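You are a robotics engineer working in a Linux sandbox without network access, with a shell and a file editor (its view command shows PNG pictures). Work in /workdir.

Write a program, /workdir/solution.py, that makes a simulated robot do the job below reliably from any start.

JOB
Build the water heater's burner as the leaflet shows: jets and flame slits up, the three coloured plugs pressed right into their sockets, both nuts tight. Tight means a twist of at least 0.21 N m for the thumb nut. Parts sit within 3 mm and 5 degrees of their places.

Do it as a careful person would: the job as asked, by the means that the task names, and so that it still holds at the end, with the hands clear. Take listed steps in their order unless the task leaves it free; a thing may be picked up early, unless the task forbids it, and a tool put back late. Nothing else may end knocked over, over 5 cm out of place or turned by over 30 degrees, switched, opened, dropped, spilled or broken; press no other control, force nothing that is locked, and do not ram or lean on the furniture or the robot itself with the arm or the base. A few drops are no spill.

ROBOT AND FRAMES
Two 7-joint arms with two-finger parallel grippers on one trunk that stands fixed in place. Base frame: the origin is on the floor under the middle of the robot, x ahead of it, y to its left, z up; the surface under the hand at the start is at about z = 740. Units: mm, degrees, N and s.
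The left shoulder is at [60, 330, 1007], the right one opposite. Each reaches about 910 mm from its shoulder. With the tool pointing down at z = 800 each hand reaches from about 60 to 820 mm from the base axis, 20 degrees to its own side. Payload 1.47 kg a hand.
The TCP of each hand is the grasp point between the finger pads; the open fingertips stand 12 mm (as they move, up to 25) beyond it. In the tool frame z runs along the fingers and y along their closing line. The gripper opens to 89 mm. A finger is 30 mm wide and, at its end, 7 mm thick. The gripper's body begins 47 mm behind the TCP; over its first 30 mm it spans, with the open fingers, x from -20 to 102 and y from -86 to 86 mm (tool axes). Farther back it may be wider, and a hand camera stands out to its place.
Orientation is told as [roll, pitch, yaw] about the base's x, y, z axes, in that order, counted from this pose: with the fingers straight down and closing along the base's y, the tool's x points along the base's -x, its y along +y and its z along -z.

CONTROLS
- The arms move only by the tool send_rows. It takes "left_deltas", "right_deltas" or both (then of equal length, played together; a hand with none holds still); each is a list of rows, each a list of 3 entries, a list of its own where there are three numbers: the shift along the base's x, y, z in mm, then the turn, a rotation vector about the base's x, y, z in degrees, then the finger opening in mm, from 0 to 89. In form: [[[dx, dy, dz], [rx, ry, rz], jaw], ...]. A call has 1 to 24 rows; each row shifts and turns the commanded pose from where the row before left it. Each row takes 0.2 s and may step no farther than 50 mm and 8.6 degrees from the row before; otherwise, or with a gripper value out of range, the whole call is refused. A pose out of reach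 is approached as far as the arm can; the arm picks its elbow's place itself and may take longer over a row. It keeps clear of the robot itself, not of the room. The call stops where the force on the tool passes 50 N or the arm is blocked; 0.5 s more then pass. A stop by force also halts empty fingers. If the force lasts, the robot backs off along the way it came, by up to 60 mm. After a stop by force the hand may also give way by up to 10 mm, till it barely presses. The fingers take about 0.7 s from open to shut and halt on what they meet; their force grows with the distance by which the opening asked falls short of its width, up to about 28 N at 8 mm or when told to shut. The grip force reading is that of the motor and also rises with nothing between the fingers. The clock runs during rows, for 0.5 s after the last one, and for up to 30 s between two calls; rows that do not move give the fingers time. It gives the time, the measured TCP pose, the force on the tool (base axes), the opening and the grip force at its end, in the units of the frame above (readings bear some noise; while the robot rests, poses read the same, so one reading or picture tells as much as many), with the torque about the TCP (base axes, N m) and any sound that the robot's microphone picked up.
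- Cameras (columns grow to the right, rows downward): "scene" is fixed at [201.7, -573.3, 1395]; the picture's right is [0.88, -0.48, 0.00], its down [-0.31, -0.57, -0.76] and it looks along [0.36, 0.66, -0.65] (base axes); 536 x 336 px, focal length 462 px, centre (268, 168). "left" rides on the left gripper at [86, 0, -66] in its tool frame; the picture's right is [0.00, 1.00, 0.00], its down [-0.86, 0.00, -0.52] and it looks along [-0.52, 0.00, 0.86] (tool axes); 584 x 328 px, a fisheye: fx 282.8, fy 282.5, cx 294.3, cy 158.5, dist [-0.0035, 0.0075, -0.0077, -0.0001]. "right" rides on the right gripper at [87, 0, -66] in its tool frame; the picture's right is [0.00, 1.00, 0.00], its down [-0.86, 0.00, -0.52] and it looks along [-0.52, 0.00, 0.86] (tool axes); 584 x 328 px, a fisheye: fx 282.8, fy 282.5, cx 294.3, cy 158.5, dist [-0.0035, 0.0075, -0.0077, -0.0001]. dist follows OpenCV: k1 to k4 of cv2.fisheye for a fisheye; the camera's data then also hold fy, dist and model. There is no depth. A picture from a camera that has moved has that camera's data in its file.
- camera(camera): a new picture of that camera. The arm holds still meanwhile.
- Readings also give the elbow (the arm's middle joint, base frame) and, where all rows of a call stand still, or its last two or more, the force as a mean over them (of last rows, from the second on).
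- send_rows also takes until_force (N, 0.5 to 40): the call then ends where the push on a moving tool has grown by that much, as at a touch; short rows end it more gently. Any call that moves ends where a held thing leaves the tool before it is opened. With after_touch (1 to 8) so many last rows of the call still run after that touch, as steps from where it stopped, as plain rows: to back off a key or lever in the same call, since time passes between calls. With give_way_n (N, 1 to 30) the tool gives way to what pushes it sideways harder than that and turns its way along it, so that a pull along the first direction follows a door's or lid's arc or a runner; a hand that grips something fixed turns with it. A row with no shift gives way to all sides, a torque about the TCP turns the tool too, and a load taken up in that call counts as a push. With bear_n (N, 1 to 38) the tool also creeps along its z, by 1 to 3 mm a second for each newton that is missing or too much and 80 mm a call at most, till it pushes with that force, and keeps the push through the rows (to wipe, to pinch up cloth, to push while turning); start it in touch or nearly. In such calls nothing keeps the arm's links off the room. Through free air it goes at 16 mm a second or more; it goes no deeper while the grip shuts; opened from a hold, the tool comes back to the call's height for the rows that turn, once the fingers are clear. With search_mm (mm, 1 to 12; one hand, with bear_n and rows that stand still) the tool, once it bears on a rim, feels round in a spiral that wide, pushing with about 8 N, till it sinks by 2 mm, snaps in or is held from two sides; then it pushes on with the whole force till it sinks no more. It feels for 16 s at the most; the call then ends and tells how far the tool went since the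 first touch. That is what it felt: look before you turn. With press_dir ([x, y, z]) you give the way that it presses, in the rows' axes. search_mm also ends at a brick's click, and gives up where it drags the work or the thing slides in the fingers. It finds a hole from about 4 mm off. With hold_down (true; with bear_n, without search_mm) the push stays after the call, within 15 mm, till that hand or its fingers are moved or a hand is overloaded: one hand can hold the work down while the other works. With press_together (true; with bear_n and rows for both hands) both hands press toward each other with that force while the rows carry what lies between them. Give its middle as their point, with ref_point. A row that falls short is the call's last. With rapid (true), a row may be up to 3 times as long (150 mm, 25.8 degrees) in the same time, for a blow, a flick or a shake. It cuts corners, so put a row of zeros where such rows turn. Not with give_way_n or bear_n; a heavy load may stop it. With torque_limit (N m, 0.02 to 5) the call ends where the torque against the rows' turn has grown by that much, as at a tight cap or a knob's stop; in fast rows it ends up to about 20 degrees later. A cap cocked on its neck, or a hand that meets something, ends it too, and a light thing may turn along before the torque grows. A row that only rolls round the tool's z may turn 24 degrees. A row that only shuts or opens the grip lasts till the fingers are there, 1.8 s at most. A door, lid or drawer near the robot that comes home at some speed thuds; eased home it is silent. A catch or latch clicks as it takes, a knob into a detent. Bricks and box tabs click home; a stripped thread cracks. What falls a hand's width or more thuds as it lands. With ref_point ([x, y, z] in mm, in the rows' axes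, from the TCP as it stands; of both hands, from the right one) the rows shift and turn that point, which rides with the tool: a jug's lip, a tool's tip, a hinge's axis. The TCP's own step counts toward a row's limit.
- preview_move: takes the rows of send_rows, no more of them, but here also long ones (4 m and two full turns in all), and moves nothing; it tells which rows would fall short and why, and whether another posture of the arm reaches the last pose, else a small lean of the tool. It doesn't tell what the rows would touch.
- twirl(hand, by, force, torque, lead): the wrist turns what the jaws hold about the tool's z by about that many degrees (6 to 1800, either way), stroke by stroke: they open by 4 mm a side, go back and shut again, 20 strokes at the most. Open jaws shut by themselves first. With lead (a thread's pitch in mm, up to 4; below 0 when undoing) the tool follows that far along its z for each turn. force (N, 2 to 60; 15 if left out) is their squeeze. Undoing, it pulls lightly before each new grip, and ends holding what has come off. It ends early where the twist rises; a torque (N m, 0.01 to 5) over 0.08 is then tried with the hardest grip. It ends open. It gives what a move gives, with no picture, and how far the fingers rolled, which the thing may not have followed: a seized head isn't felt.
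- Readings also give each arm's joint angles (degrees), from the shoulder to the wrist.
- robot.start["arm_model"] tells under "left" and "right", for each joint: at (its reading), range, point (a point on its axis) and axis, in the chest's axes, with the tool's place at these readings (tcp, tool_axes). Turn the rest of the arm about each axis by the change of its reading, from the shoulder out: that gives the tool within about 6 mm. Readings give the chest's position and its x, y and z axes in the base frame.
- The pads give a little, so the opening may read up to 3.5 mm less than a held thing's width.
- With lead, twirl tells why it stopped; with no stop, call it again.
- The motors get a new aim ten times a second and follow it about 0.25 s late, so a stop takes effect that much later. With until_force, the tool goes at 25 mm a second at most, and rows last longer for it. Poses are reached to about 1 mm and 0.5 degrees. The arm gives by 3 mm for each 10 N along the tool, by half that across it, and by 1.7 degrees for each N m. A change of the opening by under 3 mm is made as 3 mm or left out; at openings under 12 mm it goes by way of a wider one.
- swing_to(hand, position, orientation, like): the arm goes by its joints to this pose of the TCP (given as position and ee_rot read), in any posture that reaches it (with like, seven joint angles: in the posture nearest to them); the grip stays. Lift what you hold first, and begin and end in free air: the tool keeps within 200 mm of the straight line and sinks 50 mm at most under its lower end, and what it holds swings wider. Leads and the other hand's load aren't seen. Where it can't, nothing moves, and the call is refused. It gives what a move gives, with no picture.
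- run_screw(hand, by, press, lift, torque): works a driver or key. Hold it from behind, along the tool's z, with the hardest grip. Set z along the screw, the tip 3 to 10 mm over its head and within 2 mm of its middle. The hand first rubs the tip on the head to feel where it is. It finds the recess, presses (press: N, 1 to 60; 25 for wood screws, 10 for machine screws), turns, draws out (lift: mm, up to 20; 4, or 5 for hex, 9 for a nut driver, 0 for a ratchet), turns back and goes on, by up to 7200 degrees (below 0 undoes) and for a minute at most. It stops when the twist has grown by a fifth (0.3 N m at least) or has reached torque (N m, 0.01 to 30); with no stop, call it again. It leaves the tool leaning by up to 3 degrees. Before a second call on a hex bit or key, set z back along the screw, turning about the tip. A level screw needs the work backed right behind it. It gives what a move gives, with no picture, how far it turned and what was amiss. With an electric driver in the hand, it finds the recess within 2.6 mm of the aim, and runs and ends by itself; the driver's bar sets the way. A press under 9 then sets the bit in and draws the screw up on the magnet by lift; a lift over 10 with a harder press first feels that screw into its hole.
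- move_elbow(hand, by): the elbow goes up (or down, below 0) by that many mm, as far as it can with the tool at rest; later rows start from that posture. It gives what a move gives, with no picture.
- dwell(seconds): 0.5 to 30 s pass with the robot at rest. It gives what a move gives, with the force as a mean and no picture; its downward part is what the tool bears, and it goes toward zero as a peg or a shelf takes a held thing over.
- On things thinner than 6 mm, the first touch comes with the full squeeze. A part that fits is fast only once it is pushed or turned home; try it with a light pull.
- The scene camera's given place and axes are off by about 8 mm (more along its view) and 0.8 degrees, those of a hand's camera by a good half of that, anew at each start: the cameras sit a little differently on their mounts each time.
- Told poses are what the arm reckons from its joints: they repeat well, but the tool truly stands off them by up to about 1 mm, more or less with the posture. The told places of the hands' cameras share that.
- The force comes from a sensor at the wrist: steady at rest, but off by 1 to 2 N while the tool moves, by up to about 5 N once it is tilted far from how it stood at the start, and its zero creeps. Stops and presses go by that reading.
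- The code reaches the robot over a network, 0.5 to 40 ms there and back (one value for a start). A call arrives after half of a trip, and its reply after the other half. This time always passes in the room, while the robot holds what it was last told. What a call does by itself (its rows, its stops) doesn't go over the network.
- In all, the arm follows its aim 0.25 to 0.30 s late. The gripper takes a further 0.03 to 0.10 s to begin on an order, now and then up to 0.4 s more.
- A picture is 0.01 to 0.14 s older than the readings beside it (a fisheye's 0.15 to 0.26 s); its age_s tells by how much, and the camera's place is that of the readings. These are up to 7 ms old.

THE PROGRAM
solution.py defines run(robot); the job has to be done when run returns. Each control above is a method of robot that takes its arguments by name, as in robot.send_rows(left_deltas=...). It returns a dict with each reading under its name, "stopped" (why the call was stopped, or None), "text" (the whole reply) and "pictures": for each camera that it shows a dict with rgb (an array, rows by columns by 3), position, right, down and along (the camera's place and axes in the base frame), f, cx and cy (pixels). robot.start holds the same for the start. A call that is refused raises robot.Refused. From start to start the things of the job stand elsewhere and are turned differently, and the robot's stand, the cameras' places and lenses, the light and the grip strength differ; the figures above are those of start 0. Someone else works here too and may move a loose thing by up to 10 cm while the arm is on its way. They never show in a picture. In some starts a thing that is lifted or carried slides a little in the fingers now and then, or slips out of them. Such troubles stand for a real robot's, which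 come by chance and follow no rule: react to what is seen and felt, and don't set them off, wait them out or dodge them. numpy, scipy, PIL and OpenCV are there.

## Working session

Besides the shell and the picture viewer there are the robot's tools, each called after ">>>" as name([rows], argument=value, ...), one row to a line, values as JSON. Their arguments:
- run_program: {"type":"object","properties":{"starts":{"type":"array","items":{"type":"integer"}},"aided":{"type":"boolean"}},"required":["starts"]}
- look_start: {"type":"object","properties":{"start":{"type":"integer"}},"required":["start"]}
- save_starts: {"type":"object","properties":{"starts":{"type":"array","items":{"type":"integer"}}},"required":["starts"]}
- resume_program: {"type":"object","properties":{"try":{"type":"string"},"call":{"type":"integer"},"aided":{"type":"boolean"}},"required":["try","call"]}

Start 0 reads:
t: 0.0
left_position: [430.6, 170.3, 1017.6]
left_ee_rot: [0.1, 0.0, -0.1]
left_ft_force: [0.0, 0.0, 0.0]
left_ft_torque: [0.0, 0.0, 0.0]
left_grip_width: 88.7
left_gripper_force: 0.0
left_joint angles: [39.3, -14.8, -14.3, 123.5, -3.9, 70.9, -153.4]
left_elbow: [48.0, 355.8, 1302.9]
right_position: [361.0, -150.6, 1095.9]
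right_ee_rot: [0.0, 0.1, 0.0]
right_ft_force: [0.0, 0.0, 0.0]
right_ft_torque: [0.0, 0.0, 0.0]
right_grip_width: 88.7
right_gripper_force: 0.0
right_joint angles: [57.9, -26.5, -20.6, 119.3, -9.0, 85.9, -140.0]
right_elbow: [30.0, -413.0, 1290.8]
chest position: [0.0, -0.1, 1007.1]
chest axes: [[1.0, 0.0004, 0.0], [-0.0004, 1.0, 0.0], [0.0, 0.0, 1.0]]
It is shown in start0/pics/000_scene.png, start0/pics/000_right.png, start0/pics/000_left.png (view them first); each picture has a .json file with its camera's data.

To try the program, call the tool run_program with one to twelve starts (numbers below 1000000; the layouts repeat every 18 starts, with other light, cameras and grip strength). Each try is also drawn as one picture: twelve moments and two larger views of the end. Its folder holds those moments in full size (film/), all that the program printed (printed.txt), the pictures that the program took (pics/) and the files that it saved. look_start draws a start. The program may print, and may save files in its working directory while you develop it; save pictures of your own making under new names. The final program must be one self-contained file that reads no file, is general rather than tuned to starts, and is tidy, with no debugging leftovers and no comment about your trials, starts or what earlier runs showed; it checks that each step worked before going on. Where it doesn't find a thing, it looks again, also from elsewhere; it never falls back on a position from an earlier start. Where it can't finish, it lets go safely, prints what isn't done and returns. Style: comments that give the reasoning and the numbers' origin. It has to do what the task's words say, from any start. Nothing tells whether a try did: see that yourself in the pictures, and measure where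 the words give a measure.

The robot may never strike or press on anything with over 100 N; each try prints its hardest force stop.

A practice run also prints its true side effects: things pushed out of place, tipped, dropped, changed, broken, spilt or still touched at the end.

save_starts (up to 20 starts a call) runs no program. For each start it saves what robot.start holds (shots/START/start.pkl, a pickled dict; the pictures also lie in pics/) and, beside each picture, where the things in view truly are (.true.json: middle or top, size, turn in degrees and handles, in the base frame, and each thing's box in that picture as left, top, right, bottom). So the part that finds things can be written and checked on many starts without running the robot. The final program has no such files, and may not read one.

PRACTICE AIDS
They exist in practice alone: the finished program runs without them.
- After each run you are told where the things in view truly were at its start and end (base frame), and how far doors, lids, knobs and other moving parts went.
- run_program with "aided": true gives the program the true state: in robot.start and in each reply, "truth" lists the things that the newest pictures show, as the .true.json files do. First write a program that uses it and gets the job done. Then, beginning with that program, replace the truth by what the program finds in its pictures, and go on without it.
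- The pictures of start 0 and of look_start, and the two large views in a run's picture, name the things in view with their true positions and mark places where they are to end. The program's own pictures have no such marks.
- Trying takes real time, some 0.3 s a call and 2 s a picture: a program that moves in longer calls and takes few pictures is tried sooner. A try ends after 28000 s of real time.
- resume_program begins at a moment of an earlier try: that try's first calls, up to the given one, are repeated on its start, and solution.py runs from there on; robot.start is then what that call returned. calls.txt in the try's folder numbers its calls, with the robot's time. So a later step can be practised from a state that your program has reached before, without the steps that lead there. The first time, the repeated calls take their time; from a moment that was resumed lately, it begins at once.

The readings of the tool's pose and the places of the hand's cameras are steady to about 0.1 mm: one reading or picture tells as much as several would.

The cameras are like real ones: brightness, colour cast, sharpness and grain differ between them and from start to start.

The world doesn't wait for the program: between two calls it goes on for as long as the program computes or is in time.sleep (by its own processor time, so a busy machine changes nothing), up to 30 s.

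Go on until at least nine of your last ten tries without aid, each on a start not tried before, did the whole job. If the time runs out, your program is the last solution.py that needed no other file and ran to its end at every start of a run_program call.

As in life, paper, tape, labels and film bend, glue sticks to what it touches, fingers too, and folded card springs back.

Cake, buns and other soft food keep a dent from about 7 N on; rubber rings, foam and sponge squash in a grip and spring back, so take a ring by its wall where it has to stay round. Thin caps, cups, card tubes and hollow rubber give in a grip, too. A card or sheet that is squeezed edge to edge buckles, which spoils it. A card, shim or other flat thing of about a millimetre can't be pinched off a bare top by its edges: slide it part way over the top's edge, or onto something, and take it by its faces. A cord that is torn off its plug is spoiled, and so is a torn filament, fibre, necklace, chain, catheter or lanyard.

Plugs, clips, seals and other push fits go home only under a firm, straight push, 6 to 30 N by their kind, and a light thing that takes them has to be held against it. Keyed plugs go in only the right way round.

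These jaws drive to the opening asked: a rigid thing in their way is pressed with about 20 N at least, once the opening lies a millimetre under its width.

```bash
cd /workdir; ls -laR . | head -50; cat start0/pics/*.json; nproc; free -g; python3 -c "import cv2, scipy, numpy; print(cv2.__version__, scipy.__version__, numpy.__version__)"; pip list 2>/dev/null
```

```text
.:
total 16
drwxr-xr-x  4 agent agent 4096 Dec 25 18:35 .
drwxr-xr-x 22 root  root  4096 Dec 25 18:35 ..
drwxr-xr-x  2 agent agent 4096 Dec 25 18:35 pics
drwxr-xr-x  3 agent agent 4096 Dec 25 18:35 start0

./pics:
total 8
drwxr-xr-x 2 agent agent 4096 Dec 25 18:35 .
drwxr-xr-x 4 agent agent 4096 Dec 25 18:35 ..

./start0:
total 12
drwxr-xr-x 3 agent agent 4096 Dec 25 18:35 .
drwxr-xr-x 4 agent agent 4096 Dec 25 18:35 ..
drwxr-xr-x 2 agent agent 4096 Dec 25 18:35 pics

./start0/pics:
total 880
drwxr-xr-x 2 agent agent   4096 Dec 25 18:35 .
drwxr-xr-x 3 agent agent   4096 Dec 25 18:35 ..
-rw-r--r-- 1 agent agent    272 Jan  1  1970 000_left.json
-rw-r--r-- 1 agent agent 324882 Jan  1  1970 000_left.png
-rw-r--r-- 1 agent agent    272 Jan  1  1970 000_right.json
-rw-r--r-- 1 agent agent 273871 Jan  1  1970 000_right.png
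-rw-r--r-- 1 agent agent    196 Jan  1  1970 000_scene.json
-rw-r--r-- 1 agent agent 275137 Jan  1  1970 000_scene.png
{"position": [343.8, 170.6, 1083.3], "right": [0.0022, 1.0, 0.0009], "down": [0.8561, -0.0024, 0.5167], "along": [0.5167, -0.0003, -0.8561], "f": 282.8, "cx": 294.3, "cy": 158.5, "fy": 282.5, "dist": [-0.0035, 0.0075, -0.0077, -0.0001], "model": "fisheye", "age_s": 0.235}{"position": [274.3, -151.1, 1162.0], "right": [0.0003, 1.0, 0.0005], "down": [0.8569, -0.0005, 0.5154], "along": [0.5154, 0.0002, -0.8569], "f": 282.8, "cx": 294.3, "cy": 158.5, "fy": 282.5, "dist": [-0.0035, 0.0075, -0.0077, -0.0001], "model": "fisheye", "age_s": 0.248}{"position": [201.7, -573.3, 1395.0], "right": [0.8776, -0.4794, 0.0], "down": [-0.3132, -0.5734, -0.757], "along": [0.3629, 0.6643, -0.6534], "f": 461.6, "cx": 268.0, "cy": 168.0, "age_s": 0.086}2
               total        used        free      shared  buff/cache   available
Mem:               3           0           3           0           0           3
Swap:              0           0           0
4.12.0 1.16.1 2.3.5
```

View /workdir/start0/pics/000_scene.png

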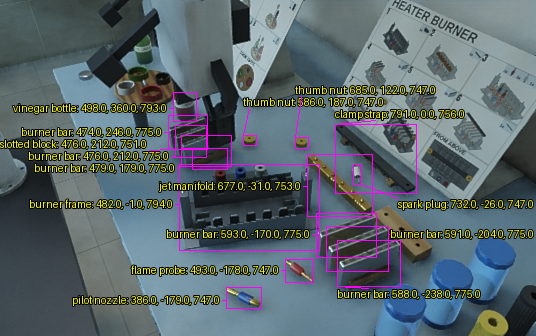

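View /workdir/start0/pics/000_right.png

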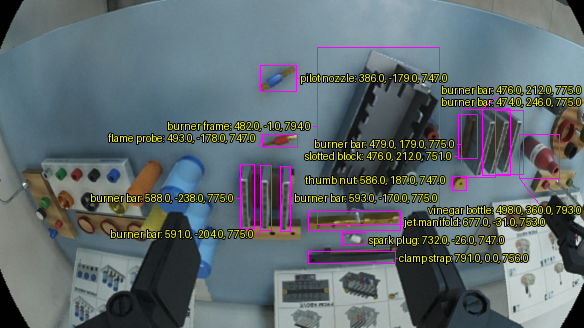

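View /workdir/start0/pics/000_left.png

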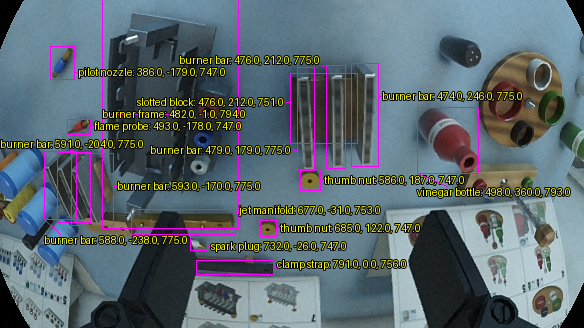

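>>> save_starts(starts=[0,1,2,3,4,5,6,7,8,9,10,11,12,13,14,15,16,17])

```text
shots/0: start.pkl, pics/000_scene.true.json, pics/000_right.true.json, pics/000_left.true.json
shots/1: start.pkl, pics/000_scene.true.json, pics/000_right.true.json, pics/000_left.true.json
shots/2: start.pkl, pics/000_scene.true.json, pics/000_right.true.json, pics/000_left.true.json
shots/3: start.pkl, pics/000_scene.true.json, pics/000_right.true.json, pics/000_left.true.json
shots/4: start.pkl, pics/000_scene.true.json, pics/000_right.true.json, pics/000_left.true.json
shots/5: start.pkl, pics/000_scene.true.json, pics/000_right.true.json, pics/000_left.true.json
shots/6: start.pkl, pics/000_scene.true.json, pics/000_right.true.json, pics/000_left.true.json
shots/7: start.pkl, pics/000_scene.true.json, pics/000_right.true.json, pics/000_left.true.json
shots/8: start.pkl, pics/000_scene.true.json, pics/000_right.true.json, pics/000_left.true.json
shots/9: start.pkl, pics/000_scene.true.json, pics/000_right.true.json, pics/000_left.true.json
shots/10: start.pkl, pics/000_scene.true.json, pics/000_right.true.json, pics/000_left.true.json
shots/11: start.pkl, pics/000_scene.true.json, pics/000_right.true.json, pics/000_left.true.json
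shots/12: start.pkl, pics/000_scene.true.json, pics/000_right.true.json, pics/000_left.true.json
shots/13: start.pkl, pics/000_scene.true.json, pics/000_right.true.json, pics/000_left.true.json
shots/14: start.pkl, pics/000_scene.true.json, pics/000_right.true.json, pics/000_left.true.json
shots/15: start.pkl, pics/000_scene.true.json, pics/000_right.true.json, pics/000_left.true.json
shots/16: start.pkl, pics/000_scene.true.json, pics/000_right.true.json, pics/000_left.true.json
shots/17: start.pkl, pics/000_scene.true.json, pics/000_right.true.json, pics/000_left.true.json
```

>>> look_start(start=1)

```text
t: 0.0
left_position: [434.9, 159.4, 1002.1]
left_ee_rot: [0.0, 0.0, 0.1]
left_ft_force: [0.0, 0.0, 0.0]
left_ft_torque: [0.0, 0.0, 0.0]
left_grip_width: 88.9
left_gripper_force: 0.0
left_joint angles: [39.4, -12.6, -13.7, 124.0, -3.2, 68.3, -152.7]
left_elbow: [57.0, 349.1, 1304.2]
right_position: [438.4, -248.0, 1008.2]
right_ee_rot: [-0.1, 0.0, -0.1]
right_ft_force: [0.0, 0.0, 0.0]
right_ft_torque: [0.0, 0.0, 0.0]
right_grip_width: 88.9
right_gripper_force: 0.1
right_joint angles: [89.8, -43.6, -59.2, 125.2, -36.8, 82.7, -135.2]
right_elbow: [104.9, -513.0, 1238.2]
chest position: [-0.0, 0.0, 1006.9]
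chest axes: [[1.0, 0.0004, 0.0], [-0.0004, 1.0, 0.0], [0.0, 0.0, 1.0]]
pictures: runs/002_start1/pics/000_scene.png, runs/002_start1/pics/000_right.png, runs/002_start1/pics/000_left.png
```

```bash
cd /workdir; ls -R shots/0 runs; cat shots/0/pics/000_scene.true.json; echo; python3 -c "
import pickle
d=pickle.load(open('shots/0/start.pkl','rb'))
for k,v in d.items():
    if k=='pictures':
        for c,p in v.items(): print(c,{a:(b if a!='rgb' else b.shape) for a,b in p.items()})
    else: print(k,':',v)
"
```

```text
runs:
002_start1

runs/002_start1:
pics

runs/002_start1/pics:
000_left.json
000_left.png
000_right.json
000_right.png
000_scene.json
000_scene.png

shots/0:
pics
start.pkl

shots/0/pics:
000_left.json
000_left.png
000_left.true.json
000_right.json
000_right.png
000_right.true.json
000_scene.json
000_scene.png
000_scene.true.json
{"time_s": 0.0, "things": [{"name": "burner frame", "centre": [482.0, -1.0, 794.0], "size": [250.0, 152.0, 107.0], "yaw": 163.0, "tilt": 0, "foot_top_z": [740.0, 847.0], "box": [179, 164, 319, 250]}, {"name": "jet manifold", "centre": [677.0, -31.0, 753.0], "size": [190.0, 18.0, 26.0], "yaw": -87.0, "tilt": 0, "foot_top_z": [740.0, 766.0], "box": [307, 154, 372, 216]}, {"name": "burner bar", "centre": [474.0, 246.0, 775.0], "size": [12.0, 110.0, 55.0], "yaw": -86.0, "tilt": 0, "foot_top_z": [748.0, 803.0], "box": [168, 115, 207, 149]}, {"name": "burner bar", "centre": [476.0, 212.0, 775.0], "size": [12.0, 110.0, 55.0], "yaw": -86.0, "tilt": 0, "foot_top_z": [748.0, 803.0], "box": [175, 125, 206, 157]}, {"name": "burner bar", "centre": [479.0, 179.0, 775.0], "size": [12.0, 110.0, 55.0], "yaw": -86.0, "tilt": 0, "foot_top_z": [748.0, 803.0], "box": [181, 135, 231, 166]}, {"name": "burner bar", "centre": [593.0, -170.0, 775.0], "size":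 [12.0, 110.0, 55.0], "yaw": -94.0, "tilt": 0, "foot_top_z": [748.0, 803.0], "box": [316, 213, 376, 257]}, {"name": "burner bar", "centre": [591.0, -204.0, 775.0], "size": [12.0, 110.0, 55.0], "yaw": -94.0, "tilt": 0, "foot_top_z": [748.0, 803.0], "box": [326, 226, 388, 271]}, {"name": "burner bar", "centre": [588.0, -238.0, 775.0], "size": [12.0, 110.0, 55.0], "yaw": -94.0, "tilt": 0, "foot_top_z": [748.0, 803.0], "box": [337, 240, 400, 286]}, {"name": "clamp strap", "centre": [791.0, 0.0, 756.0], "size": [250.0, 22.0, 9.0], "yaw": -90.0, "tilt": 0, "foot_top_z": [752.0, 761.0], "box": [335, 124, 416, 193]}, {"name": "thumb nut", "centre": [586.0, 187.0, 747.0], "size": [28.0, 28.0, 14.0], "yaw": -3.0, "tilt": 0, "foot_top_z": [740.0, 754.0], "box": [243, 135, 256, 145]}, {"name": "thumb nut", "centre": [685.0, 122.0, 747.0], "size": [28.0, 28.0, 14.0], "yaw": -138.0, "tilt": 0, "foot_top_z": [740.0, 754.0], "box": [295, 137, 308, 148]}, {"name": "pilot nozzle", "centre": [386.0, -179.0, 747.0], "size": [15.0, 15.0, 60.0], "yaw": 122.0, "tilt": 90, "foot_top_z": [740.0, 755.0], "box": [226, 287, 261, 308]}, {"name": "spark plug", "centre": [732.0, -26.0, 747.0], "size": [15.0, 15.0, 60.0], "yaw": 60.0, "tilt": 90, "foot_top_z": [740.0, 755.0], "box": [353, 164, 361, 184]}, {"name": "flame probe", "centre": [493.0, -178.0, 747.0], "size": [15.0, 15.0, 60.0], "yaw": -73.0, "tilt": 90, "foot_top_z": [740.0, 755.0], "box": [285, 259, 313, 282]}, {"name": "slotted block", "centre": [476.0, 212.0, 751.0], "size": [96.0, 80.0, 22.0], "yaw": -86.0, "tilt": 0, "foot_top_z": [740.0, 762.0], "box": [192, 148, 227, 169]}, {"name": "vinegar bottle", "centre": [498.0, 360.0, 793.0], "size": [48.0, 48.0, 106.0], "yaw": -90.0, "tilt": 0, "foot_top_z": [740.0, 846.0], "box": [173, 92, 196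, 121]}]}
stopped : None
text : t: 0.0
left_position: [430.6, 170.3, 1017.6]
left_ee_rot: [0.1, 0.0, -0.1]
left_ft_force: [0.0, 0.0, 0.0]
left_ft_torque: [0.0, 0.0, 0.0]
left_grip_width: 88.7
left_gripper_force: 0.0
left_joint angles: [39.3, -14.8, -14.3, 123.5, -3.9, 70.9, -153.4]
left_elbow: [48.0, 355.8, 1302.9]
right_position: [361.0, -150.6, 1095.9]
right_ee_rot: [0.0, 0.1, 0.0]
right_ft_force: [0.0, 0.0, 0.0]
right_ft_torque: [0.0, 0.0, 0.0]
right_grip_width: 88.7
right_gripper_force: 0.0
right_joint angles: [57.9, -26.5, -20.6, 119.3, -9.0, 85.9, -140.0]
right_elbow: [30.0, -413.0, 1290.8]
chest position: [0.0, -0.1, 1007.1]
chest axes: [[1.0, 0.0004, 0.0], [-0.0004, 1.0, 0.0], [0.0, 0.0, 1.0]]
t : 0.0
left_position : [430.6, 170.3, 1017.6]
left_ee_rot : [0.1, 0.0, -0.1]
left_ft_force : [0.0, 0.0, 0.0]
left_ft_torque : [0.0, 0.0, 0.0]
left_grip_width : 88.7
left_gripper_force : 0.0
left_joint angles : [39.3, -14.8, -14.3, 123.5, -3.9, 70.9, -153.4]
left_elbow : [48.0, 355.8, 1302.9]
right_position : [361.0, -150.6, 1095.9]
right_ee_rot : [0.0, 0.1, 0.0]
right_ft_force : [0.0, 0.0, 0.0]
right_ft_torque : [0.0, 0.0, 0.0]
right_grip_width : 88.7
right_gripper_force : 0.0
right_joint angles : [57.9, -26.5, -20.6, 119.3, -9.0, 85.9, -140.0]
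right_elbow : [30.0, -413.0, 1290.8]
chest position : [0.0, -0.1, 1007.1]
chest axes : [[1.0, 0.0004, 0.0], [-0.0004, 1.0, 0.0], [0.0, 0.0, 1.0]]
scene {'position': array([ 201.7, -573.3, 1395. ]), 'right': array([ 0.8776, -0.4794,  0.    ]), 'down': array([-0.3132, -0.5734, -0.757 ]), 'along': array([ 0.3629,  0.6643, -0.6534]), 'f': 461.6, 'cx': 268.0, 'cy': 168.0, 'age_s': 0.086, 'rgb': (336, 536, 3)}
right {'position': array([ 274.3, -151.1, 1162. ]), 'right': array([3.e-04, 1.e+00, 5.e-04]), 'down': array([ 8.569e-01, -5.000e-04,  5.154e-01]), 'along': array([ 5.154e-01,  2.000e-04, -8.569e-01]), 'f': 282.8, 'cx': 294.3, 'cy': 158.5, 'fy': 282.5, 'dist': array([-0.0035,  0.0075, -0.0077, -0.0001]), 'model': 'fisheye', 'age_s': 0.248, 'rgb': (328, 584, 3)}
left {'position': array([ 343.8,  170.6, 1083.3]), 'right': array([2.2e-03, 1.0e+00, 9.0e-04]), 'down': array([ 0.8561, -0.0024,  0.5167]), 'along': array([ 5.167e-01, -3.000e-04, -8.561e-01]), 'f': 282.8, 'cx': 294.3, 'cy': 158.5, 'fy': 282.5, 'dist': array([-0.0035,  0.0075, -0.0077, -0.0001]), 'model': 'fisheye', 'age_s': 0.235, 'rgb': (328, 584, 3)}
arm_model : {'left': {'at': [39.26, -14.8, -14.29, 123.46, -3.89, 70.93, -153.44], 'range': [[-175.0, 175.0], [-116.0, 118.0], [-175.0, 175.0], [-3.0, 181.0], [-175.0, 175.0], [-95.0, 178.0], [-175.0, 175.0]], 'point': [[60.0, 330.0, 0.0], [60.0, 330.0, 0.0], [2.0, 377.4, 283.3], [48.3, 356.3, 296.3], [362.5, 204.2, 257.5], [362.5, 204.2, 257.5], [430.4, 170.2, 160.5]], 'axis': [[0.0, 0.0, -1.0], [0.6328, 0.7743, 0.0], [0.1978, -0.1617, -0.9668], [0.4285, 0.9013, -0.063], [-0.8445, 0.4244, 0.3266], [0.4493, 0.8934, 0.0011], [-0.0006, -0.0009, 1.0]], 'slides': [False, False, False, False, False, False, False], 'tcp': [430.5, 170.3, 10.7], 'tool_axes': [[-1.0, 0.0024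, -0.0006], [0.0024, 1.0, 0.0009], [0.0006, 0.0009, -1.0]]}, 'right': {'at': [57.88, -26.53, -20.55, 119.28, -9.0, 85.86, -139.96], 'range': [[-175.0, 175.0], [-116.0, 118.0], [-175.0, 175.0], [-3.0, 181.0], [-175.0, 175.0], [-95.0, 178.0], [-175.0, 175.0]], 'point': [[60.0, -330.0, 0.0], [60.0, -330.0, 0.0], [-9.6, -440.9, 262.1], [29.4, -413.4, 284.1], [303.2, -199.6, 335.5], [303.2, -199.6, 335.5], [361.3, -150.7, 238.5]], 'axis': [[0.0, 0.0, 1.0], [-0.8469, 0.5317, 0.0], [-0.2375, -0.3784, 0.8947], [-0.626, 0.7639, 0.1568], [0.764, 0.6411, -0.0727], [-0.6427, 0.7661, 0.0008], [-0.001, 0.0002, -1.0]], 'slides': [False, False, False, False, False, False, False], 'tcp': [361.2, -150.7, 88.7], 'tool_axes': [[-1.0, 0.0007, 0.001], [0.0007, 1.0, 0.0002], [-0.001, 0.0002, -1.0]]}}
```

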